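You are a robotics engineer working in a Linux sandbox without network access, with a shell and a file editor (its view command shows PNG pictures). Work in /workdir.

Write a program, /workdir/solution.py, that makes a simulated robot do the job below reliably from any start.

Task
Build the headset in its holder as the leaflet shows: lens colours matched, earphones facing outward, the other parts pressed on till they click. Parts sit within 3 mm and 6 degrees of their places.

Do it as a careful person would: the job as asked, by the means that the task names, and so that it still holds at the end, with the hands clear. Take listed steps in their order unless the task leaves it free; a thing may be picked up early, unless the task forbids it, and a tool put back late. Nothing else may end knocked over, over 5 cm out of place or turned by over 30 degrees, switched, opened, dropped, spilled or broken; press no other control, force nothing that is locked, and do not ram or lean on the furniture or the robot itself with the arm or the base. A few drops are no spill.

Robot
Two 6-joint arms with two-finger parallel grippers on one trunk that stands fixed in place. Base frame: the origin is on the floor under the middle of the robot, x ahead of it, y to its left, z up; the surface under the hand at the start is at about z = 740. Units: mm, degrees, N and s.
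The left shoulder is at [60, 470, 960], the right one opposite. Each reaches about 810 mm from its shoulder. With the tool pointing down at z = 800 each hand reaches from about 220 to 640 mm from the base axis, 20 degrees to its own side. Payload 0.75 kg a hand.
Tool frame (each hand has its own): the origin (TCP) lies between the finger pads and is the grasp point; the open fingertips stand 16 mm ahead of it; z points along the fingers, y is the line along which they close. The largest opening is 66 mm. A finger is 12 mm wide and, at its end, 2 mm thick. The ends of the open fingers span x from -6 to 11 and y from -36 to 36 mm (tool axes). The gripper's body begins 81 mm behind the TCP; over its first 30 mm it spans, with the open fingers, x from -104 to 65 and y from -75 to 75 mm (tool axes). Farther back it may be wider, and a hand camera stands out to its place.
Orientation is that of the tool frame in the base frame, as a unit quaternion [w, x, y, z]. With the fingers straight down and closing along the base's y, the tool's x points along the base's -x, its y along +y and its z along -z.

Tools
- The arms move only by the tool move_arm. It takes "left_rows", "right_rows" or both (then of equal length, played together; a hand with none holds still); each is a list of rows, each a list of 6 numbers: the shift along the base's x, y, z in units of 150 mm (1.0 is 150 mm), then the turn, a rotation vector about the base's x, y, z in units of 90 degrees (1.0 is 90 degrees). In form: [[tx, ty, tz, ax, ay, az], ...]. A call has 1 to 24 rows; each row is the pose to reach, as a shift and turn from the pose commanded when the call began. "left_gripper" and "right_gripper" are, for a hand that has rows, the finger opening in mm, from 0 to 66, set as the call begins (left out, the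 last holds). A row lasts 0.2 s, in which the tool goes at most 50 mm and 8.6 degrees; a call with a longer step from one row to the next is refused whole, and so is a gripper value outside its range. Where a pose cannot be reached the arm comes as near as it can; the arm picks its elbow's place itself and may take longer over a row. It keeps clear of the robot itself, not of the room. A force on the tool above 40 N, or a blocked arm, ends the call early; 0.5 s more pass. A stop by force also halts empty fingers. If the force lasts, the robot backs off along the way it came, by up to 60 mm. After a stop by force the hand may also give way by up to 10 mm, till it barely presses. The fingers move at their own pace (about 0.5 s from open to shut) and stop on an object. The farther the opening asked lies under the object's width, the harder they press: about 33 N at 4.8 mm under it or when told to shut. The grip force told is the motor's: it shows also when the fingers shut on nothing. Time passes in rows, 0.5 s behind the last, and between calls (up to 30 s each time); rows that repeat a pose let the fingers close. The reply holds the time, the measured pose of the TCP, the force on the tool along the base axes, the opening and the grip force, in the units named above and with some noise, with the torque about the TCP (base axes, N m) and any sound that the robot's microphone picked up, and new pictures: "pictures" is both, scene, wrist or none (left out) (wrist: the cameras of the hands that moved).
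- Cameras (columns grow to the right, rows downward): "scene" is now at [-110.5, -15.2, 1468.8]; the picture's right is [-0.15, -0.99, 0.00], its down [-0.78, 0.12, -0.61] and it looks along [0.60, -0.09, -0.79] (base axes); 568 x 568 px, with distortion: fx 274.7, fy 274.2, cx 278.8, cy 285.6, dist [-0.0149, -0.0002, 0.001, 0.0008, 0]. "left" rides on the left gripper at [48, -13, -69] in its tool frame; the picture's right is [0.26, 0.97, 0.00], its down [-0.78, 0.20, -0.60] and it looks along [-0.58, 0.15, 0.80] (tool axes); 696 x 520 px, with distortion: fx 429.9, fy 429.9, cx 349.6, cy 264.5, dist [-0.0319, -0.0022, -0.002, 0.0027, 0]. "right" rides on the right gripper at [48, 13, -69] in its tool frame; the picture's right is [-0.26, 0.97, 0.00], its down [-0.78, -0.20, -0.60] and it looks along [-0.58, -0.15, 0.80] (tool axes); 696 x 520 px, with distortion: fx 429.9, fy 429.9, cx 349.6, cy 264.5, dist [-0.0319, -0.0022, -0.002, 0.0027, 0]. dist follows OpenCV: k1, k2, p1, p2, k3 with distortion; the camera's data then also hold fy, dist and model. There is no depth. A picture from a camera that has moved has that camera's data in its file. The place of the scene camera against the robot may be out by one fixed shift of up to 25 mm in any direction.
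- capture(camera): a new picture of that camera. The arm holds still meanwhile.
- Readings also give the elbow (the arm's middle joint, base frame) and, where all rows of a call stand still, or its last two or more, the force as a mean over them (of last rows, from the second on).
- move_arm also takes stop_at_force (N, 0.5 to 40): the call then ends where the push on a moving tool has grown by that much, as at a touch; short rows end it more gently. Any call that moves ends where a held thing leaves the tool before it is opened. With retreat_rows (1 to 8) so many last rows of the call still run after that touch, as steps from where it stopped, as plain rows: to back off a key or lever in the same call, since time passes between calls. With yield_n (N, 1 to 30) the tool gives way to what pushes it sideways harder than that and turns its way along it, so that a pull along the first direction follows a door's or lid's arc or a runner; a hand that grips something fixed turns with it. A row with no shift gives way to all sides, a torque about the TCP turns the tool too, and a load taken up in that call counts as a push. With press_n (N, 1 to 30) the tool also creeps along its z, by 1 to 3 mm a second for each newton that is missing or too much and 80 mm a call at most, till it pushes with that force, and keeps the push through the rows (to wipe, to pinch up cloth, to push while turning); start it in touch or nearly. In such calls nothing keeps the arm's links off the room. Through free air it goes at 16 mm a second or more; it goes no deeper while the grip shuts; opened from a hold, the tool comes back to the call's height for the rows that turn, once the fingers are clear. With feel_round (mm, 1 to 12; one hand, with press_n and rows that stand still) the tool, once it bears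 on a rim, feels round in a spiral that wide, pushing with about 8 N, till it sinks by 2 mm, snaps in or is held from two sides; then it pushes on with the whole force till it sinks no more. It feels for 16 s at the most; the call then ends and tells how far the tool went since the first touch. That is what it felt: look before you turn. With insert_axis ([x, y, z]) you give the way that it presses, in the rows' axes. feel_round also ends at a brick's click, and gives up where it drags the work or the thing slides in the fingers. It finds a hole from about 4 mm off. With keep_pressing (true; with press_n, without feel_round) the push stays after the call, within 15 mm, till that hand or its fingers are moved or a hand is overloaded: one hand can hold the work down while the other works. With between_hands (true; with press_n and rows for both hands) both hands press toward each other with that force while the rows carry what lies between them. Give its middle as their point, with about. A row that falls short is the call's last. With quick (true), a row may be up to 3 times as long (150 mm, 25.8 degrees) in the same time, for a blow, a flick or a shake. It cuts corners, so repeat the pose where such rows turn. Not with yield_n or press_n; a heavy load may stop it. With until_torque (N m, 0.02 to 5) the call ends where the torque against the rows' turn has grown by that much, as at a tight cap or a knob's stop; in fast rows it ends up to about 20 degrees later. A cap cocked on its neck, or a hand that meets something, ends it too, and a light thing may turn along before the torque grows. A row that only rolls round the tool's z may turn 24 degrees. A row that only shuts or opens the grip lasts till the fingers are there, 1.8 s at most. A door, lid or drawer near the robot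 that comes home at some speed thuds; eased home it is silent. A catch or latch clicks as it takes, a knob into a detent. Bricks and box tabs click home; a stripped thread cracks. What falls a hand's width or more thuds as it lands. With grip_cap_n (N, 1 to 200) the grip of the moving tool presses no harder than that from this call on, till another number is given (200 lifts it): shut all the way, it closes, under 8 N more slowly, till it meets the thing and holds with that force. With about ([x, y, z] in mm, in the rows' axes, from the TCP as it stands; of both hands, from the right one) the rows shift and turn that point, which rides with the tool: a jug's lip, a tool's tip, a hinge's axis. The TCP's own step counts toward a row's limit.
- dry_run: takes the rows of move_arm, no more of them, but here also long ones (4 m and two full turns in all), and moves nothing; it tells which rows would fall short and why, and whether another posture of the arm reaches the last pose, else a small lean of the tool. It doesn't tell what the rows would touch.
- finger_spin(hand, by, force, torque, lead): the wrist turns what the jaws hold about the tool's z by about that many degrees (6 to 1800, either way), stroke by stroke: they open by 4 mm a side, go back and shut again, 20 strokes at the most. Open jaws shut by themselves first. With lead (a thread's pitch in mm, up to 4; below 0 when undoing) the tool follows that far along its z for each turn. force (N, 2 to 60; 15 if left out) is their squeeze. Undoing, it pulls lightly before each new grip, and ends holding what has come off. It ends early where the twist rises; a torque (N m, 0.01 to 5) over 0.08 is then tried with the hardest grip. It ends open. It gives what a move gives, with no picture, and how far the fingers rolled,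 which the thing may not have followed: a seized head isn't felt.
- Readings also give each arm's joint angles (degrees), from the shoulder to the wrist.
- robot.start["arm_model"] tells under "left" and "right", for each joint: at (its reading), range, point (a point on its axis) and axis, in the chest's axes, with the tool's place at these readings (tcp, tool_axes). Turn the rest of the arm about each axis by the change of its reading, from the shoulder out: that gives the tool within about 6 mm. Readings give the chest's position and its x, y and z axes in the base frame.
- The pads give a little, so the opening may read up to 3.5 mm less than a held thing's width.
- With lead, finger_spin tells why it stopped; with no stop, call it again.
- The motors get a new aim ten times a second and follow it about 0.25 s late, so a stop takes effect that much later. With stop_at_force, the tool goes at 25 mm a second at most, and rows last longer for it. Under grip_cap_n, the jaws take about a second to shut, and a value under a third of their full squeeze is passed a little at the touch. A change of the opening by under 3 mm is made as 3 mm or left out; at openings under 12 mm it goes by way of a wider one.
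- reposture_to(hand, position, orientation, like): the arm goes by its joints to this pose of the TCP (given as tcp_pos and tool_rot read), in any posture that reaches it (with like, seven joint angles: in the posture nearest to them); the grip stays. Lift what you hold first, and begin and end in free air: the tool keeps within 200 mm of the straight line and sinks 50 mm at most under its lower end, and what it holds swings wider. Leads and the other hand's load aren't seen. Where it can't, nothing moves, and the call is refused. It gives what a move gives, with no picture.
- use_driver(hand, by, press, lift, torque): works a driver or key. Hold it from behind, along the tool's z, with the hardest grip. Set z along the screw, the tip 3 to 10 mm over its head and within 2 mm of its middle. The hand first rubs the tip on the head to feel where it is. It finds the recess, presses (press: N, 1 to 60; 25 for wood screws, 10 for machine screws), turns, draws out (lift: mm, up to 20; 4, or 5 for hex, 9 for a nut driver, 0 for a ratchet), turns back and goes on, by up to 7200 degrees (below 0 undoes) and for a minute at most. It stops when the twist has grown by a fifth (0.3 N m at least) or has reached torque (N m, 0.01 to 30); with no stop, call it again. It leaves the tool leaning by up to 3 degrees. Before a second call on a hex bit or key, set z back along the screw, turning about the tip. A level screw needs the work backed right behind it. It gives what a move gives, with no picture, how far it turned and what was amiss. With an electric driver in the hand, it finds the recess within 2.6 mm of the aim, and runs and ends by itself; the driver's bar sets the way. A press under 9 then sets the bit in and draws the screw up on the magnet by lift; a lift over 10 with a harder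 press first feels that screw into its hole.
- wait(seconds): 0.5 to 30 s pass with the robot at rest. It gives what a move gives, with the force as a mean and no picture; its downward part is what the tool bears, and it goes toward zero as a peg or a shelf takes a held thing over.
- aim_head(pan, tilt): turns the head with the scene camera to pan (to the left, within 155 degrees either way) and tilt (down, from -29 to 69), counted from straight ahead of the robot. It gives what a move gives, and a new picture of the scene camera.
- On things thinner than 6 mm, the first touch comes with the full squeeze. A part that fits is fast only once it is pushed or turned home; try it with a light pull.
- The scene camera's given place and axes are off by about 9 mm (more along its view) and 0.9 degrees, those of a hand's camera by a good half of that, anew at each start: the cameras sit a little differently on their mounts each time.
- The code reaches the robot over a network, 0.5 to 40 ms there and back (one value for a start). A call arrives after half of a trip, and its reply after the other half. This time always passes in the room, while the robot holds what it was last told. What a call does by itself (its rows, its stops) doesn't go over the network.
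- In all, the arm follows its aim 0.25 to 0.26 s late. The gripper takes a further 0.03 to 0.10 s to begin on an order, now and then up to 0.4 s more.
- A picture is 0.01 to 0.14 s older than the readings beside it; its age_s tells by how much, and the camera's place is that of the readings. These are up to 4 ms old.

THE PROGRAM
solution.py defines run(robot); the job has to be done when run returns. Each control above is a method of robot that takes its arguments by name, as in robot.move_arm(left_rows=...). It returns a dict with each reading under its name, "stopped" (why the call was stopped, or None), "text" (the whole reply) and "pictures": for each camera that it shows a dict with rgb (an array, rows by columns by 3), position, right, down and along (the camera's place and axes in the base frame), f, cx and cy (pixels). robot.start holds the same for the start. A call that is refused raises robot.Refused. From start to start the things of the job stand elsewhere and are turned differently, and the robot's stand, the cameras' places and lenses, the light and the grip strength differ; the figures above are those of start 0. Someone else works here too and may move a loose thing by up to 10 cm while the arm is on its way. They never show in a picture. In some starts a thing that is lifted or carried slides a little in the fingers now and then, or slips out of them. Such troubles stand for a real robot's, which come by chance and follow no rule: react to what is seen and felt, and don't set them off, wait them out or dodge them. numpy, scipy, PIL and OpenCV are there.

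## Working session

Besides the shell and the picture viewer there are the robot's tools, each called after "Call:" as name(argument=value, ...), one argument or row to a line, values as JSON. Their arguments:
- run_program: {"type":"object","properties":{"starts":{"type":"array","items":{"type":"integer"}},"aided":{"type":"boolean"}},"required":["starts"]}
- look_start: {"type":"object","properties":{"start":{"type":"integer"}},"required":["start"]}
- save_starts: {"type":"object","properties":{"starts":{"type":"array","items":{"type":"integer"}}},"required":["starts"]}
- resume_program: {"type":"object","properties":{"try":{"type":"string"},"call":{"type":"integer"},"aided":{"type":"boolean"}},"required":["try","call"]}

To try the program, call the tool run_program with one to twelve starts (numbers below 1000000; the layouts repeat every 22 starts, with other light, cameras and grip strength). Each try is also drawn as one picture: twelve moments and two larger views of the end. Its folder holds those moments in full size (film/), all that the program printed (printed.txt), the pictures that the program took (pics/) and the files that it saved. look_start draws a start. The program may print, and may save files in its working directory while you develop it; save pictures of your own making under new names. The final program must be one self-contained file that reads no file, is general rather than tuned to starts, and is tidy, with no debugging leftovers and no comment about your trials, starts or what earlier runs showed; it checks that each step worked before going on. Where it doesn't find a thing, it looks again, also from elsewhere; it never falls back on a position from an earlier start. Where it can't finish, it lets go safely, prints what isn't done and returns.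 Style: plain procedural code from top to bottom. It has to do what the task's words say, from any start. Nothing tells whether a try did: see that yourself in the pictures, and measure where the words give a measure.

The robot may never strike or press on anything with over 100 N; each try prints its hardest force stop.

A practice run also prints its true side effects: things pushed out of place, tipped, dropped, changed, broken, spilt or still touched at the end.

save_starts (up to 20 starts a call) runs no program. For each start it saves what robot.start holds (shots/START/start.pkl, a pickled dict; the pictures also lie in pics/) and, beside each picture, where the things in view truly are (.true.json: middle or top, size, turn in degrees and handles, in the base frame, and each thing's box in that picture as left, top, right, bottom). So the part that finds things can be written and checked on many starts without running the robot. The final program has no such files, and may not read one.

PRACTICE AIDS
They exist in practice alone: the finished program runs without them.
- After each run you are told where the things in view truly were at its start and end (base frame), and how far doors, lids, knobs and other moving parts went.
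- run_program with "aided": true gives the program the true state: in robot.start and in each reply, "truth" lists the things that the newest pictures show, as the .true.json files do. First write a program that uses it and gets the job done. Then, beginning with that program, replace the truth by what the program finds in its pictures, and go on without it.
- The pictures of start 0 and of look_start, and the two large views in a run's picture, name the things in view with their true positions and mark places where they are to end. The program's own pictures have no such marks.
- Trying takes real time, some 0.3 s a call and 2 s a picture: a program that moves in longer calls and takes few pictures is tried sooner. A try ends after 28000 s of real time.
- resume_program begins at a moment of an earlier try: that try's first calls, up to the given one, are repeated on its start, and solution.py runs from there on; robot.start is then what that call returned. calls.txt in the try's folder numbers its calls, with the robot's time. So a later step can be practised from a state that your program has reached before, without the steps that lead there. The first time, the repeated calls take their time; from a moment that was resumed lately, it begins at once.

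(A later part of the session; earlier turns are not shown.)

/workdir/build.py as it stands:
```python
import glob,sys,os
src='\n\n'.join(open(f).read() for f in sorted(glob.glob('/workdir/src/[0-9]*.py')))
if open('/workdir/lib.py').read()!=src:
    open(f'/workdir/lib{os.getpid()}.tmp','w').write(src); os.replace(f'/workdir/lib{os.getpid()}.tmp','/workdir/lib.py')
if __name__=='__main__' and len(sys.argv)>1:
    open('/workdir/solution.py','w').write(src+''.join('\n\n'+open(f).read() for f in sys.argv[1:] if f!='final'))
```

```bash
cd /workdir && cat src/90fit.py src/91rake.py src/92run.py dbg.py
```

```text
# ---------------------------------------------------------------- fitting a part
# The joints are too soft to aim a part into a socket with half a millimetre of play. So the part is leant, set on the rim
# beside its place, slid along until its low side is caught, and only then set straight and pressed home.

ASIDE = 2.5
GENTLE = {"arm": (4, 1.5), "earphone": (4, 2), "band": (5, 2), "dial": (5, 2)}
FIRMEST = 31.0


def leant(name, way):
    """The lean (rotation vector, degrees) with which a part is slid in some direction, and how much that raises it."""
    mouth = PARTS[name]["mouth"]
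    if PARTS[name]["round"]:
        slope, raised = way * np.clip(2.0 / mouth, -0.19, 0.19), 0.0
    else:
        slope = np.sign(way) * np.clip(1.3 / mouth, -0.11, 0.11) * [1, name != "head band"]
        raised = np.ptp(np.abs(slope * mouth))
    return np.degrees([-slope[1], slope[0], 0]), raised


def off_place(T, shift, lean):
    return nudged(T, np.r_[shift, lean])


def ways_to_slide(name, hand, T):
    """Level directions in which to slide a part into its place, the best first."""
    outward = (where("body") @ T)[:2, 3] - SHOULDER[hand][:2]
    outward /= norm(outward)
    if PARTS[name]["round"]:
        ways = np.array([apply(turn("z", a), [*outward, 0])[:2] for a in (0, 180, 40, -40, 140, -140)])
    else:
        ways = np.array([(1, 1), (1, -1), (-1, 1), (-1, -1)], float)
    tools = np.array([tool_for(name, "body", off_place(T, [*(-ASIDE * way), PARTS[name]["depth"]], leant(name, way)[0])) for way in ways])
    gaps = clearance(arm_points(hand, tools, hand_points(ARM[hand]["width"])), obstacles(name))
    along = ways @ outward / norm(ways)
    return ways[np.argsort(strain(hand, tools) + (np.maximum(4 - gaps, 0) / 2) ** 2 + 2 * (1 - np.abs(along)) - 0.2 * along)]


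def off_by(name, T):
    return between(T, relative(name, "body")[0])


def catch(robot, name, hand, T, way):
    """Sets a held part on the rim of its place, slides it in and sets it straight."""
    depth, (lean, raised), (down, across) = PARTS[name]["depth"], leant(name, way), GENTLE.get(name.split()[-1], (6, 4))
    start = np.r_[-ASIDE * way, depth + raised]
    glide(robot, hand, tool_for(name, "body", off_place(T, start + 7 * Z, lean)))
    look(robot, hand)
    settle(robot, hand, tool_for(name, "body", off_place(T, start + 3 * Z, lean)), 1.5, 2)
    sunk, loaded, slid, straight = (np.interp(range(1, 21), span, [0, 1]) for span in ((0, 3), (3, 6), (6, 13), (13, 20)))
    tools = [tool_for(name, "body", off_place(T, np.r_[way * (s * (ASIDE + 1) - ASIDE), start[2] + 3 - 3.5 * d - r * raised], lean * (1 - r)))
             for d, s, r in zip(sunk, slid, straight)]
    forces = [np.r_[across * s * way / norm(way), -down * n] for n, s in zip(loaded, slid)]
    for phase in (slice(0, 6), slice(6, 13), slice(13, 20)):
        bear(robot, name, hand, tools[phase], forces[phase], BELIEF["pose"][name][:3, 3])
    check_grip(robot, name, hand)


def sink(robot, name, hand, tool, point, drop, force, rock=0.0):
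    """Leads a hand down toward a pose, while a point that rides with it rocks a little and pushes on a part with some force.
    The arm learns from how far to the side it ends."""
    pivot, count = pose(apply(tool, point)), 6 + int(abs(drop) / 5)
    height = apply(where(hand), point)[2] - pivot[2, 3]
    tools = [off_place(pivot, (height - drop * t) * Z, rock * np.sin(np.pi * t) * np.r_[np.cos(7 * t), np.sin(7 * t), 0]) @ inv(pivot) @ tool
             for t in np.linspace(0, 1, count + 1)[1:]]
    bear(robot, name, hand, tools, [-force * min(1, 0.6 + k / 8) * Z for k in range(count)], point)
    aside = (apply(tool, PAD) - apply(where(hand), PAD)) * [1, 1, 0]
    aside *= np.clip(norm(aside) - 1, 0, 2) / (norm(aside) + 1e-6)
    ARM[hand]["bias"] += np.linalg.solve(joint_slopes(hand, ARM[hand]["q"]), np.r_[aside, 0, 0, 0])


def lower(robot, name, hand, T, drop, force):
    rock = min(1.0, 25 / np.abs(PARTS[name]["mouth"]).max())
    sink(robot, name, hand, tool_for(name, "body", T), BELIEF["pose"][name][:3, 3], drop, force, rock)


def press_held(robot, name, hand, T):
    """Presses a held part ever harder until it clicks, as long as it goes in at all."""
    for force in (12, 18, 24, 30, 35, 40, 45):
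        if name in CLICKED or norm(ARM[hand]["force"]) > FIRMEST or force > 15 and off_by(name, T)[2] > PARTS[name]["depth"] - 1:
            break
        lower(robot, name, hand, T, 1, force)
    lower(robot, name, hand, T, -1, 3)


def fingertip(tool):
    """The lowest point of the shut fingers' end, in the tool's frame."""
    return np.array([4.5, 0, 15.4]) + np.multiply.outer(np.clip(-tool[..., 2, 0] / 0.03, -5, 5), X)


def poking(hand, point):
    """The cost of the easiest tool pose in which a hand, leaning to its own side, has its fingertips on a point; and that pose."""
    tools = pose(point) @ VIEWS
    tools[:, :3, 3] -= np.einsum("nij,nj->ni", tools[:, :3, :3], fingertip(tools))
    cost = np.maximum(strain(hand, tools), strain(hand, pose(25 * Z) @ tools)) + (np.degrees(np.arccos(-tools[:, 2, 2])) / 40) ** 2
    cost += 6 * np.maximum(0.35 + np.sign(SHOULDER[hand][1]) * tools[:, 1, 2], 0)
    order = np.argsort(cost)[:300]
    points = arm_points(hand, pose(6 * Z) @ tools[order], hand_points(0))
    gap = np.minimum(clearance(points, obstacles()), clearance(points + [0, 0, 0, 25], arm_solids(other(hand))))
    cost = cost[order] + np.where(gap > 2, np.maximum(5 - gap, 0), np.inf)
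    return cost.min(), tools[order[cost.argmin()]]


def press_with_fingertips(robot, name):
    """Presses a part that sits in its place until it clicks: with one hand, or a wide one with both, one at either end."""
    points = sorted(apply(where(name), PARTS[name]["press"]), key=lambda point: -point[1])
    hands, tools = HANDS if len(points) > 1 else [min(HANDS, key=lambda hand: poking(hand, points[0])[0])], {}
    park(robot, other(hands[0]))
    for hand, point in zip(hands, points):
        cost, tool = poking(hand, point)
        if not np.isfinite(cost):
            raise Trouble(f"the {hand} hand can't press on the {name}")
        tools[hand] = inv(where(name)) @ tool
        travel(robot, hand, reading_for(hand, pose(25 * Z) @ tool), 0)
        look(robot, hand)
        settle(robot, hand, pose(4 * Z) @ where(name) @ tools[hand], 1.5, 3)
        sink(robot, name, hand, where(name) @ tools[hand], fingertip(tool), 4, 5)
    for force, hand in itertools.product((10, 15, 20, 25, 30, 35, 40), hands):
        if name not in CLICKED and norm(ARM[hand]["force"]) < FIRMEST:
            sink(robot, name, hand, where(name) @ tools[hand], fingertip(where(hand)), 1, force)
    for hand in hands:
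        sink(robot, name, hand, where(name) @ tools[hand], fingertip(where(hand)), -1, 3)
    for hand in hands:
        glide(robot, hand, pose(30 * Z) @ where(hand), free=False)


def insert(robot, name, hand, T):
    """Brings a held part into a place on the body or in the stand, with a light push."""
    depth = PARTS[name]["depth"]
    travel(robot, hand, reading_for(hand, tool_for(name, "body", T, depth + 25)))
    check_grip(robot, name, hand)
    for way in ways_to_slide(name, hand, T)[[0, 1, 0, 2]]:
        if not np.isfinite(strain(hand, tool_for(name, "body", T, depth))):
            break
        catch(robot, name, hand, T, way)
        lower(robot, name, hand, T, max(off_by(name, T)[2] - depth + 2, 2), 7)
        if depth > 10 and off_by(name, T)[2] < depth - 2:
            lower(robot, name, hand, T, off_by(name, T)[2] - 3, 4)
        if T[2, 3] > 40 and len(PARTS[name]["press"]) == 1:
            press_held(robot, name, hand, T)
        else:
            lower(robot, name, hand, T, 2, 6)
        check_grip(robot, name, hand)
        if name in CLICKED or off_by(name, T)[2] < 3.5:
            return
        glide(robot, hand, tool_for(name, "body", T, depth + 10), free=False)
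        check_grip(robot, name, hand)
    raise Trouble(f"the {name} doesn't go in")


def fit(robot, name, hand, T):
    """Leaves a held part in its place."""
    insert(robot, name, hand, T)
    let_go(robot, name, hand, "body")
    believe(name, "body", T, [0.4, 0.4, 0.7, 0.7, 0.7, 0.7])
    if look(robot, hand)[1].get(name, 0) < FITS and name not in CLICKED:
        find_again(robot, name)


def put_back(robot, name, hand):
    """Leaves a held part where it was taken from."""
    parent, T = TAKEN_FROM[name]
    if parent == "holder":
        slot = pose([min((-80, -20), key=lambda x: abs(x - T[0, 3])), -178, 4])
        insert(robot, name, hand, slot)
        let_go(robot, name, hand, "holder")
        believe(name, "holder", slot, [0.3, 0.3, 0.2, 1, 3, 1.5])
    else:
        set_down(robot, name, hand, where(parent) @ T)
# ---------------------------------------------------------------- parts that no hand can get at


def hardship(name, T, solids):
    return min(room(hand, name, T, solids).min() for hand in HANDS)


def loose_parts():
    return [name for name in known() if name in PARTS and BELIEF["parent"][name] is None]


def best_stroke(name):
    """The easiest way to push a part over the table with a strap arm until a hand can take it.
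    Gives its cost, the strap arm, the hand, the grasp's index, the strap arm's first pose and the push."""
    T, later, cleared, best = where(name), obstacles_by_then(name), obstacles_by_then(name, *loose_parts()), (np.inf,)
    straps = [strap for strap in known() if "strap arm" in strap and BELIEF["parent"][strap] == "holder"]
    takes = {(strap, hand): 2 * room(hand, strap, where(strap), obstacles(strap)) for strap in straps for hand in HANDS}
    points, centre = placed(T, skin(MODELS[name], 0)), middle(name, T) * [1, 1, 0]
    for heading in (turn("z", angle) for angle in range(0, 360, 10)):
        way = heading[:3, 0]
        behind = centre + way * (((points[:, :3] - centre) @ way).min() - 11) + (TABLE + 4) * Z
        for length in range(25, 150, 12):
            if clearance((points + np.r_[length * way, 0])[None], obstacles(name), 0) < 1 or not on_table(centre + length * way, 90):
                break
            there = hardship(name, pose(length * way) @ T, cleared) + length / 60
            if there < min(best[0], 8):
                there = min(there + 4, hardship(name, pose(length * way) @ T, later) + length / 60)
            for (strap, hand), tilt, twin in itertools.product(takes, (0, -15, 15), (0, 180)) if there < min(best[0], 12) else ():
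                start, push = pose(behind) @ heading @ turn("y", tilt) @ turn("z", twin), (length + 8) * way
                ends, solids = np.array([start, pose(push) @ start]), obstacles(strap)
                if clearance(placed(ends, skin(STRAP, 0)), obstacles(strap, name), 0).min() > 4:
                    cost = there + takes[strap, hand] + sum(room(hand, strap, end, solids, 30, 0) for end in ends) + abs(tilt) / 30
                    best = min(best, (cost.min(), strap, hand, cost.argmin(), start, push), key=lambda entry: entry[0])
    return best


def rake(robot, name):
    """Pushes a part to where a hand can take it, with a strap arm for a stick."""
    cost, *stroke = best_stroke(name)
    if not np.isfinite(cost):
        raise Trouble(f"no hand can get at the {name}")
    strap, hand, index, start, push = stroke
    take(robot, strap, hand, index)
    travel(robot, hand, reading_for(hand, tool_for(strap, None, start, 35)))
    check_grip(robot, strap, hand)
    settle(robot, hand, tool_for(strap, None, start, 8), 2, 2)
    settle(robot, hand, tool_for(strap, None, start), 1.5, 2)
    for share in np.linspace(0, 1, 2 + int(norm(push) / 30))[1:]:
        glide(robot, hand, tool_for(strap, None, pose(share * push) @ start), 5)
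    believe(name, None, pose(push * (1 - 8 / norm(push))) @ where(name), [5, 5, 0.2, 0.3, 0.3, 10])
    glide(robot, hand, tool_for(strap, None, pose(push * (1 - 6 / norm(push))) @ start, 40), free=False)
    put_back(robot, strap, hand)
    find_again(robot, name)


def make_room(robot, name):
    """Makes a part easier to take: sets aside a loose part that is in the way, or else rakes it out."""
    for near in sorted(loose_parts(), key=lambda near: norm(where(near)[:3, 3] - where(name)[:3, 3]))[1:5]:
        if hardship(name, where(name), obstacles(name, near)) < 5 and set_aside(robot, near):
            return
    rake(robot, name)


def set_aside(robot, name):
    """Moves a part to a free place from which it is easily built in; tells whether it could."""
    cost, hand, index, _, T = next_move(name, True)
    if np.isfinite(cost):
        take(robot, name, hand, index)
        set_down(robot, name, hand, T)
    return np.isfinite(cost)
# ---------------------------------------------------------------- the job


def free_hands(robot):
    """Brings both hands into free air with nothing in them."""
    for hand in HANDS:
        name = held_by(hand)
        if name in CLICKED:
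            let_go(robot, name, hand, "body")
        elif name and ARM[hand]["width"] > 2:
            glide(robot, hand, pose((PARTS[name]["depth"] + 15) * Z) @ where(hand), free=False)
            put_back(robot, name, hand)
        elif norm(ARM[hand]["q"] - PARKED) > 5:
            grip(robot, hand, min(ARM[hand]["width"] + 12, 66))
            glide(robot, hand, backed_off(where(hand), 45), free=False)
            if name:
                MODELS[name] = PARTS[name]["model"]
                find_again(robot, name)


def keep_within_reach(robot, name):
    """Moves a part at the outset, if it would be too hard to get at when its turn comes."""
    later = hardship(name, where(name), obstacles_by_then(name))
    if later > hardship(name, where(name), obstacles(name)) + 3:
        set_aside(robot, name)
    elif not np.isfinite(later):
        make_room(robot, name)


def build_in(robot, name):
    """Brings a part from wherever it lies to its place, and presses it home."""
    for _ in range(6):
        if BELIEF["parent"][name] == "body":
            break
        cost, hand, index, parent, T = next_move(name)
        if not np.isfinite(cost):
            make_room(robot, name)
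            continue
        take(robot, name, hand, index)
        (fit if parent else set_down)(robot, name, hand, T)
        TRIED.clear()
    if BELIEF["parent"][name] != "body":
        raise Trouble(f"the {name} hasn't come to its place")
    if len(PARTS[name]["press"]) and name not in CLICKED:
        press_with_fingertips(robot, name)
        if name not in CLICKED:
            raise Trouble(f"the {name} doesn't click")


def persist(robot, step, name, tries):
    """Does a step with a part, and after a trouble finds the part anew and tries again; gives the last trouble if it fails."""
    trouble = None
    for _ in range(tries):
        try:
            if trouble:
                free_hands(robot)
            if name not in known() or trouble and name not in CLICKED:
                find_again(robot, name)
            step(robot, name)
            return None
        except (Trouble, robot.Refused) as error:
            trouble = error
    return trouble


def run(robot):
    begin_belief(robot.start)
    left_to_do = list(PARTS)
    try:
        survey(robot)
        for name in PARTS:
            persist(robot, keep_within_reach, name, 3)
        for name in PARTS:
            trouble = persist(robot, build_in, name, 6)
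            if trouble:
                raise trouble
            left_to_do.remove(name)
    except (Trouble, robot.Refused) as trouble:
        print(f"Not done: {', '.join(left_to_do)} ({trouble}).")
    try:
        if left_to_do:
            free_hands(robot)
        for hand in HANDS:
            park(robot, hand)
    except (Trouble, robot.Refused) as trouble:
        print(f"The hands aren't clear: {trouble}.")
# ---- development only
import pickle,time,os,traceback
np.set_printoptions(precision=2,suppress=True,linewidth=200)
LOG=[]; NOTE=[]
class Spy:
    def __init__(s,r): s.r=r; s.start=r.start; s.Refused=r.Refused; s.n=0; s.last=r.start; s.clock=r.start['clock']; s.keep('start',{},r.start)
    def keep(s,k,a,rep):
        LOG.append(('call',s.n,k,a,{x:(v if x!='pictures' else {c:{y:w for y,w in p.items() if y!='rgb'} for c,p in v.items()}) for x,v in rep.items()},{h:ARM[h].get('aim') for h in ARM}))
    def __getattr__(s,k):
        def f(**a):
            s.n+=1; rep=getattr(s.r,k)(**a); s.keep(k,a,rep); s.last=rep; s.clock=rep.get('clock',s.clock)
            if rep.get('heard') or rep.get('stopped'): note('  !',k,rep.get('heard',''),rep.get('stopped') or '')
            return rep
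        return f
SPY=[None]
def note(*a):
    NOTE.append(f"[{SPY[0].n} {SPY[0].clock:.0f}] "+' '.join(str(x) for x in a))
    if a[0]!='obs': open('notes.txt','w').write('\n'.join(NOTE)+'\n')
def small():
    B=copy.deepcopy(BELIEF); B['cov']=B['cov'].astype(np.float32); return B,copy.deepcopy(ARM)
_observe=observe
def observe(view,camera,names):
    st=small(); f=_observe(view,camera,names)
    LOG.append(('observe',SPY[0].n,camera,names,st,f)); note('obs',camera,{k[:14]:round(v,2) for k,v in f.items()}); return f
def finish():
    pickle.dump(LOG,open('log.pkl','wb')); open('notes.txt','w').write('\n'.join(NOTE)+'\n')
def wrap(fn):
    def run(robot):
        SPY[0]=Spy(robot)
        try: fn(SPY[0])
        except Exception: note(traceback.format_exc()); print(traceback.format_exc()[-600:])
        note('END',len(CLICKED)); finish()
    return run
def mark(tag): LOG.append(('mark',SPY[0].n,tag,small(),dict(BARE),copy.deepcopy((CLICKED,TAKEN_FROM)))); note('MARK',tag)
def resume(robot):
    """load the mark whose call fits robot.start best"""
    import glob
    def sig(r):
        return np.r_[r['left_tcp_pos'],r['right_tcp_pos'],r['clock']*.02]
    best=None
    for run in open('/workdir/RUNS').read().split():
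        L=pickle.load(open(f'/workdir/runs/{run}/log.pkl','rb')); last=None
        for e in L:
            if e[0]=='call' and 'left_tcp_pos' in e[4]: last=e[4]
            if e[0]=='mark':
                d=norm(sig(last)-sig(robot.start))
                if best is None or d<=best[0]: best=(d,run,e)
    d,run,e=best; B,A=copy.deepcopy(e[3]); B['cov']=B['cov'].astype(float); BELIEF.update(B); ARM.update(A); BARE.update(e[4])
    if len(e)>5: CLICKED.update(e[5][0]); TAKEN_FROM.update(e[5][1])
    else: CLICKED.update(n for n in PARTS if BELIEF['parent'].get(n)=='body')
    note('resumed',run,e[1],e[2],round(d,2)); return e[2]
def trz(name):
    ts=[t for t in (SPY[0].last.get('truth') or []) if t['name'] in name]
    if name in BELIEF['parent'] and len(ts)>1: c=middle(name,where(name)); ts=[min(ts,key=lambda t:norm(c-t['centre']))]
    return ' '.join(f"<{t['centre'][0]:.0f},{t['centre'][1]:.0f},{t['centre'][2]:.0f} y{t['yaw']:.0f} t{t['tilt']} f{t['foot_top_z'][0]:.0f}>" for t in ts)
CUR={}
def state(n):
    if n not in BELIEF['parent']: return 'unknown '+trz(n)
    o=off_by(n,CUR['T']).round(1) if CUR.get('name')==n and 'T' in CUR and BELIEF['parent'][n] else middle(n,where(n)).round(0)
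    return f"{o} {trz(n)} {trz('headset body')}"
def spy(fn,pre=None,post=None):
    def g(*a,**k):
        if pre: pre(*a,**k)
        r=fn(*a,**k)
        if post: post(r,*a,**k)
        return r
    return g
def _ins(robot,name,hand,T): CUR.update(name=name,T=T); note('INSERT',name,hand,'lean',int(np.degrees(np.arccos(-tool_for(name,'body',T)[2,2]))),reading_for(hand,tool_for(name,'body',T)).round())
insert=spy(insert,_ins)
bear=spy(bear,None,lambda r,robot,name,hand,tools,forces,point:note('  bear',hand[0],round(-forces[-1][2]),np.round(ARM[hand]['force']),state(name)))
catch=spy(catch,lambda robot,name,hand,T,way:note(' catch',way.round(1)))
check_grip=spy(check_grip,None,lambda r,robot,name,hand:note(' grip',round(r,2),ARM[hand]['width'],state(name)))
let_go=spy(let_go,None,lambda r,robot,name,hand,parent:note(' let go',state(name)))
def _take(robot,name,hand,i): CUR.clear(); note('TAKE',name,hand,i,'lean',int(np.degrees(np.arccos(-(where(name)@PARTS[name]['grasps'][i])[2,2]))))
take=spy(take,_take)
press_with_fingertips=spy(press_with_fingertips,lambda robot,name:note('POKE',name))
next_move=spy(next_move,None,lambda r,name,early=False:note('PLAN',name,round(float(r[0]),2),r[1],r[2],r[3],r[4][:3,3].round(0),'early'*early))
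best_stroke=spy(best_stroke,None,lambda r,name:note('STROKE',name,r[:4],r[5:] ))
find_again=spy(find_again,lambda robot,name:(CUR.clear(),note('FIND',name,state(name))),lambda r,robot,name:note(' found',state(name),'tilt',int(np.degrees(np.arccos(min(1,where(name)[2,2]))))))
put_back=spy(put_back,lambda robot,name,hand:note('PUT BACK',name))
build_in=spy(build_in,lambda robot,name:mark('build '+name) if not(BELIEF['parent'][name]=='body' and (name in CLICKED or 'ear' in name)) else 0)
class Trouble(Exception):
    def __init__(s,m): super().__init__(m); note('TROUBLE',m)
_begin,_survey,_keep=begin_belief,survey,keep_within_reach
def begin_belief(start):
    if start['clock']<=1: _begin(start)
def survey(robot):
    if robot.start['clock']>1:
        CUR['resumed']=RES[0]=resume(robot)
    else:
        _survey(robot); note('missing',[n for n in PARTS if n not in known()]); mark('surveyed')
RES=['surveyed']
def keep_within_reach(robot,name):
    if RES[0]=='surveyed': _keep(robot,name)
run=wrap(run)
```

```bash
cd /workdir && python3 build.py dbg.py && grep -n "MARK" runs/015_start0/notes.txt; tail -5 runs/015_start0/calls.txt
```

```text
2:[0 363.7] MARK begin face cushion
10:[12 ] MARK fit face cushion
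29:[28 ] MARK poke face cushion
40:[47 441.3] MARK begin left strap arm
48:[57 ] MARK fit left strap arm
68:[78 ] MARK begin right strap arm
76:[88 ] MARK fit right strap arm
96:[107 ] MARK begin left earphone
334 534.3 s move_arm
335 536.0 s move_arm
336 536.0 s capture
337 541.1 s move_arm
338 541.1 s capture
```

Call:
resume_program(
  try="015_start0",
  call=336,
  aided=true,
)

```text
start 0: the program ran to its end; ended at 729 s after 134 calls; force stops 1, the hardest at 40 N; side effects: hs band is still touched; hs dial is still touched; picture: runs/016_start0/film.png
truly, at the start (base frame, mm): earphone middle [572.0, -159.0, 758.0], turned 63.0 degrees; earphone middle [314.0, -343.0, 758.0], turned 162.0 degrees; nose guard middle [361.0, -223.0, 747.0], turned 111.0 degrees; blue lens barrel middle [518.0, 152.0, 753.0], turned 31.0 degrees; orange lens barrel middle [330.0, -45.0, 753.0], turned 179.0 degrees; blue lens ring middle [381.0, 231.0, 745.0], turned -108.0 degrees; orange lens ring middle [238.0, -53.0, 745.0], turned -36.0 degrees; face cushion middle [372.0, 78.0, 759.0], turned -161.0 degrees; strap arm middle [367.0, -293.0, 808.0], turned 0.0 degrees; strap arm middle [427.0, -293.0, 808.0], turned 0.0 degrees; head band middle [545.0, -463.0, 761.0], turned -12.0 degrees; strap dial middle [523.0, -277.0, 747.0], turned -167.0 degrees; headset body middle [447.0, -115.0, 777.0], turned -90.0 degrees; leaflet middle [757.0, -48.0, 873.0], turned -97.0 degrees
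truly, at the end (base frame, mm): earphone middle [445.0, -23.0, 857.0], turned 90.0 degrees; earphone middle [445.0, -209.0, 857.0], turned -91.0 degrees; nose guard middle [412.0, -116.0, 800.0], turned 91.0 degrees; blue lens barrel middle [449.0, -84.0, 802.0], turned 77.0 degrees; orange lens barrel middle [449.0, -148.0, 802.0], turned 179.0 degrees; blue lens ring middle [448.0, -84.0, 815.0], turned 178.0 degrees; orange lens ring middle [449.0, -148.0, 814.0], turned -36.0 degrees; face cushion middle [446.0, -116.0, 808.0], turned -90.0 degrees; strap arm middle [445.0, -29.0, 853.0], turned -90.0 degrees; strap arm middle [445.0, -203.0, 853.0], turned 89.0 degrees; head band middle [444.0, -116.0, 944.0], turned 90.0 degrees; strap dial middle [438.0, -117.0, 992.0], turned 29.0 degrees; headset body middle [446.0, -116.0, 778.0], turned -90.0 degrees; leaflet middle [757.0, -48.0, 873.0], turned -97.0 degrees
Not done: strap dial (row 1 steps farther than a row can; nothing moved).
The hands aren't clear: row 1 steps farther than a row can; nothing moved.
```

```bash
cd /workdir && grep -v " obs " runs/016_start0/notes.txt | cut -c1-190
```

```text
[0 536] resumed 015_start0 107 begin left earphone 0.3
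[0 536] MARK build left earphone
[0 536] PLAN left earphone 0.82 right 182 body [ 0. 87. 98.] 
[0 536] TAKE left earphone right 182 lean 15
[2 541] TROUBLE the left earphone isn't where it was
[4 544] FIND left earphone [ 567. -158.  758.] <614,-83,758 y67 t0 f740> <447,-115,777 y-90 t0 f748>
[6 545]  found [609. -81. 758.] <614,-83,758 y67 t0 f740> <447,-115,777 y-90 t0 f748> tilt 0
[6 545] MARK build left earphone
[6 545] PLAN left earphone 2.0 right 103 body [ 0. 87. 98.] 
[6 545] TAKE left earphone right 103 lean 37
[18 562]  grip 0.63 32.9 [609. -84. 792.] <614,-85,792 y66 t0 f774> <447,-115,777 y-90 t0 f748>
[18 562] INSERT left earphone right lean 37 [ 39.  38.  78.  44.  45. -77.]
[20 565]  grip 0.6 32.9 [ -2.7   1.1 106.6   1.5  -0.8  -0.2] <444,-22,961 y91 t1 f943> <447,-115,777 y-90 t0 f748>
[20 565]  catch [1. 1.]
[25 570]   bear r 4 [-3. -2.  3.] [-2.6 -2.3 78.7  6.3 -6.4  0.2] <442,-27,935 y91 t9 f914> <447,-115,777 y-90 t0 f748>
[26 572]   bear r 4 [-7. -5. -1.] [ 0.7  0.2 74.5  5.8 -5.9  0.1] <445,-25,930 y91 t8 f910> <447,-115,777 y-90 t0 f748>
[27 574]   bear r 4 [-8. -6. -0.] [ 0.9 -0.2 72.5 -0.4  0.   0.1] <447,-23,928 y91 t1 f910> <447,-115,777 y-90 t0 f748>
[28 574]  grip 0.57 32.9 [ 0.7  0.3 72.5 -0.2 -0.3 -0. ] <447,-23,928 y91 t1 f910> <447,-115,777 y-90 t0 f748>
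[29 577]   bear r 7 [-1. -1.  0.] [-1.  -0.4 61.8 -0.9  0.   0.5] <446,-24,917 y91 t1 f899> <446,-116,777 y-90 t0 f748>
[30 581]   bear r 4 [-5. -4.  4.] [-0.9 -0.5  0.3 -0.3 -0.1  0.6] <446,-23,856 y91 t1 f838> <447,-116,777 y-89 t0 f748>
[31 583]   bear r 6 [-5. -6.  8.] [ 1.2  0.9  0.3  0.2 -0.2  0.2] <448,-22,856 y91 t0 f838> <448,-114,777 y-90 t0 f748>
[32 583]  grip 0.66 32.9 [ 0.8  0.5  0.7  1.4 -0.4 -0.1] <448,-22,856 y91 t0 f838> <448,-114,777 y-90 t0 f748>
[34 586]  let go [ 0.1 -0.2  0.4  1.2 -0.3  0.2] <448,-22,856 y91 t1 f838> <448,-114,777 y-90 t0 f748>
[35 586] MARK build right earphone
[35 586] PLAN right earphone 0.43 right 108 body [  0. -87.  98.] 
[35 586] TAKE right earphone right 108 lean 0
[44 597]  grip 0.69 32.9 [ 309. -344.  798.] <313,-343,798 y162 t0 f780> <448,-114,777 y-90 t0 f748>
[44 597] INSERT right earphone right lean 0 [ 33.  26.  90.   2.  62. 122.]
[47 606]  grip 0.72 32.9 [ -1.9  -0.9 103.5   0.1  -0.4   0.3] <445,-208,958 y-90 t0 f939> <448,-114,777 y-90 t0 f748>
[47 606]  catch [1. 1.]
[52 611]   bear r 4 [-1. -1.  6.] [-2.9 -2.3 79.6  6.5 -6.2 -0. ] <443,-211,933 y-90 t9 f912> <447,-115,777 y-90 t0 f748>
[53 613]   bear r 4 [-6. -5. -2.] [ 0.3  0.7 74.6  5.9 -5.7  0.1] <446,-209,928 y-90 t8 f907> <447,-115,777 y-90 t0 f748>
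[54 615]   bear r 4 [-7. -4. -2.] [ 0.1  0.3 74.5 -0.2  0.3  0. ] <448,-207,929 y-90 t0 f911> <448,-115,777 y-90 t0 f748>
[55 615]  grip 0.73 32.9 [-0.2  0.6 74.9 -0.1  0.3  0. ] <448,-207,929 y-90 t0 f911> <448,-115,777 y-90 t0 f748>
[56 617]   bear r 7 [-6. -3. -0.] [-2.  -0.6 66.4 -0.7  0.7  0.1] <446,-208,920 y-90 t1 f902> <447,-116,777 y-90 t0 f748>
[57 622]   bear r 4 [ 1. -1.  5.] [ 1.   0.4  1.8 -0.1  0.3 -0. ] <448,-207,856 y-90 t0 f838> <448,-115,777 y-90 t0 f748>
[58 624]   bear r 6 [-8. -5.  9.] [ 1.2  0.3  1.7 -0.1  0.1 -0. ] <448,-208,856 y-90 t0 f838> <448,-115,777 y-90 t0 f748>
[59 624]  grip 0.73 32.9 [ 0.4  0.8  2.7  0.5 -0.1  0. ] <448,-208,856 y-90 t0 f838> <448,-115,777 y-90 t0 f748>
[61 628]  let go [-0.8  0.9  3.1  0.5  0.2  0.1] <448,-208,856 y-90 t0 f838> <448,-115,777 y-90 t0 f748>
[62 628] MARK build head band
[62 628] PLAN head band 3.02 right 168 body [  0.   0. 160.] 
[62 628] TAKE head band right 168 lean 7
[72 638]  grip 0.44 29.1 [ 538. -463.  794.] <542,-464,794 y-12 t83 f764> 
[72 638] INSERT head band right lean 90 [  65.   29.  111. -107.   75.   52.]
[74 644]  grip 0.29 29.1 [-1.4  0.9 40.4  0.2  0.3 -0.2] <445,-114,984 y90 t0 f941> <448,-115,777 y-90 t0 f748>
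[74 644]  catch [1. 1.]
[78 649]   bear r 5 [ 0. -2.  5.] [-3.3 -1.6 14.   0.1 -6.1  0.2] <439,-116,957 y90 t6 f912> <448,-115,777 y-90 t0 f748>
[79 651]   bear r 5 [-4. -5.  0.] [ 0.9 -0.7  6.4 -1.2 -5.   0.2] <444,-114,950 y90 t6 f903> <448,-115,777 y-90 t0 f748>
[80 653]   bear r 5 [-0. -0. -6.] [-0.2 -1.2  2.7 -0.9  1.1 -0.3] <447,-115,946 y90 t1 f901> <447,-115,777 y-90 t0 f748>
[81 653]  grip 0.25 29.1 [-0.2 -1.2  2.7 -0.9  1.1 -0.3] <447,-115,946 y90 t1 f901> <447,-115,777 y-90 t0 f748>
[82 656]   bear r 7 [-2. -3.  9.] [ 0.2 -0.7  0.5 -0.  -0.  -0.4] <447,-115,944 y90 t0 f901> <447,-115,777 y-90 t0 f748>
[83 658]   bear r 4 [-1. -1. -1.] [ 0.3 -0.7  0.9  0.1  0.3 -0.2] <447,-115,944 y90 t0 f901> <447,-115,777 y-90 t0 f748>
[84 660]   bear r 12 [-2. -5. 16.] [ 0.2 -0.7  0.3  0.1  0.2 -0.3] <447,-115,944 y90 t0 f901> <447,-115,777 y-90 t0 f748>
[85 662]   ! move_arm snap 
[85 662]   bear r 18 [-2. -4. 21.] [ 0.3 -0.1 -0.8  0.3  0.4 -0.3] <447,-115,943 y90 t0 f900> <447,-115,777 y-90 t0 f748>
[86 664]   bear r 3 [-1. -2.  3.] [ 0.4 -0.3 -0.3  0.2  0.1 -0.2] <447,-115,943 y90 t0 f900> <447,-115,777 y-90 t0 f748>
[87 664]  grip 0.31 29.1 [ 0.4 -0.3 -0.3  0.2  0.1 -0.2] <447,-115,943 y90 t0 f900> <447,-115,777 y-90 t0 f748>
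[89 668]  let go [ 0.5 -0.3 -0.2  0.2  0.1 -0.2] <447,-115,943 y90 t0 f900> <447,-115,777 y-90 t0 f748>
[90 668] MARK build strap dial
[90 668] PLAN strap dial 0.62 right 1836 body [  0.   0. 238.] 
[90 668] TAKE strap dial right 1836 lean 1
[103 685]  grip 0.64 33.1 [ 517. -278.  782.] <521,-278,781 y-167 t1 f774> <447,-115,777 y-90 t0 f748>
[103 685] INSERT strap dial right lean 1 [  43.   35.   49.    1.   96. -153.]
[106 692]  grip 0.45 33.1 [ 1.5  0.5 32.8  1.5 -7.5 -0.3] <448,-116,1017 y13 t0 f1010> <447,-115,777 y-90 t0 f748>
[106 692]  catch [0.7 0.7]
[110 699]   bear r 5 [6. 5. 8.] [-1.9 -1.8  8.6  7.7 -8.3 -0. ] <444,-119,993 y13 t6 f984> <447,-115,777 y-90 t0 f748>
[111 701]   bear r 5 [-6. -4.  1.] [ 0.7  0.1  8.6  7.5 -8.1  0. ] <447,-117,993 y13 t6 f984> <448,-115,777 y-90 t0 f748>
[112 703]   bear r 5 [-9. -9.  0.] [ 1.3  0.6  9.2  0.3 -0.5 -0.2] <448,-116,994 y13 t7 f985> <448,-115,777 y-90 t0 f748>
[113 703]  grip 0.26 33.1 [ 0.6 -0.3  9.9  0.3 -0.4 -0.3] <448,-116,994 y13 t7 f985> <448,-115,777 y-90 t0 f748>
[114 708]   bear r 7 [-8. -7.  5.] [ 0.  -1.   9.8  0.2 -0.6 -0.2] <447,-117,994 y13 t7 f985> <447,-115,777 y-90 t0 f748>
[115 709]   bear r 12 [-9. -8.  7.] [-0.6 -1.5  9.6 -0.4 -0.1 -0. ] <446,-117,994 y13 t4 f985> <447,-116,777 y-90 t0 f748>
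[116 711]   bear r 3 [-8. -8. -3.] [ 0.2 -0.5  9.  -0.6 -0.  -0.1] <447,-116,993 y13 t4 f984> <446,-116,777 y-90 t0 f748>
[117 711]  grip 0.28 33.1 [ 1.3  0.5  9.1 -0.5 -0.1 -0.1] <447,-116,993 y13 t4 f984> <446,-116,777 y-90 t0 f748>
[119 714]  grip 0.24 33.1 [-3.7 -0.7  9.5 -0.8  1.4  0.1] <442,-117,993 y14 t6 f984> <446,-116,778 y-90 t1 f748>
[119 714]  catch [1.  0.1]
[124 722]   bear r 5 [7. 7. 7.] [ -1.8   0.3   9.3   0.6 -11.1   0.1] <443,-117,993 y13 t4 f985> <446,-116,777 y-90 t0 f748>
[125 724]   bear r 5 [-2.  0.  9.] [ -0.6   0.3   9.6   0.6 -11.    0.4] <444,-117,993 y14 t4 f985> <446,-116,777 y-90 t0 f748>
[126 727]   bear r 5 [-5.  0. 18.] [-7.9 -1.3  6.  -0.5  1.4  0.4] <438,-118,992 y15 t24 f979> <446,-116,778 y-90 t1 f748>
[127 727]  grip 0.17 33.1 [-7.9 -1.3  6.  -0.5  1.4  0.4] <438,-118,992 y15 t24 f979> <446,-116,778 y-90 t1 f748>
[128 729]   ! move_arm  stopped in row 4 (right hand): the force on the tool passed its limit at 40 N (the readings are from after the stop); the commanded pose is now the measured one
[128 729] TROUBLE the right arm stopped: stopped in row 4 (right hand): the force on the tool passed its limit at 40 N (the readings are from after the stop); the commanded pose is now the m
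[134 729] END 9
```

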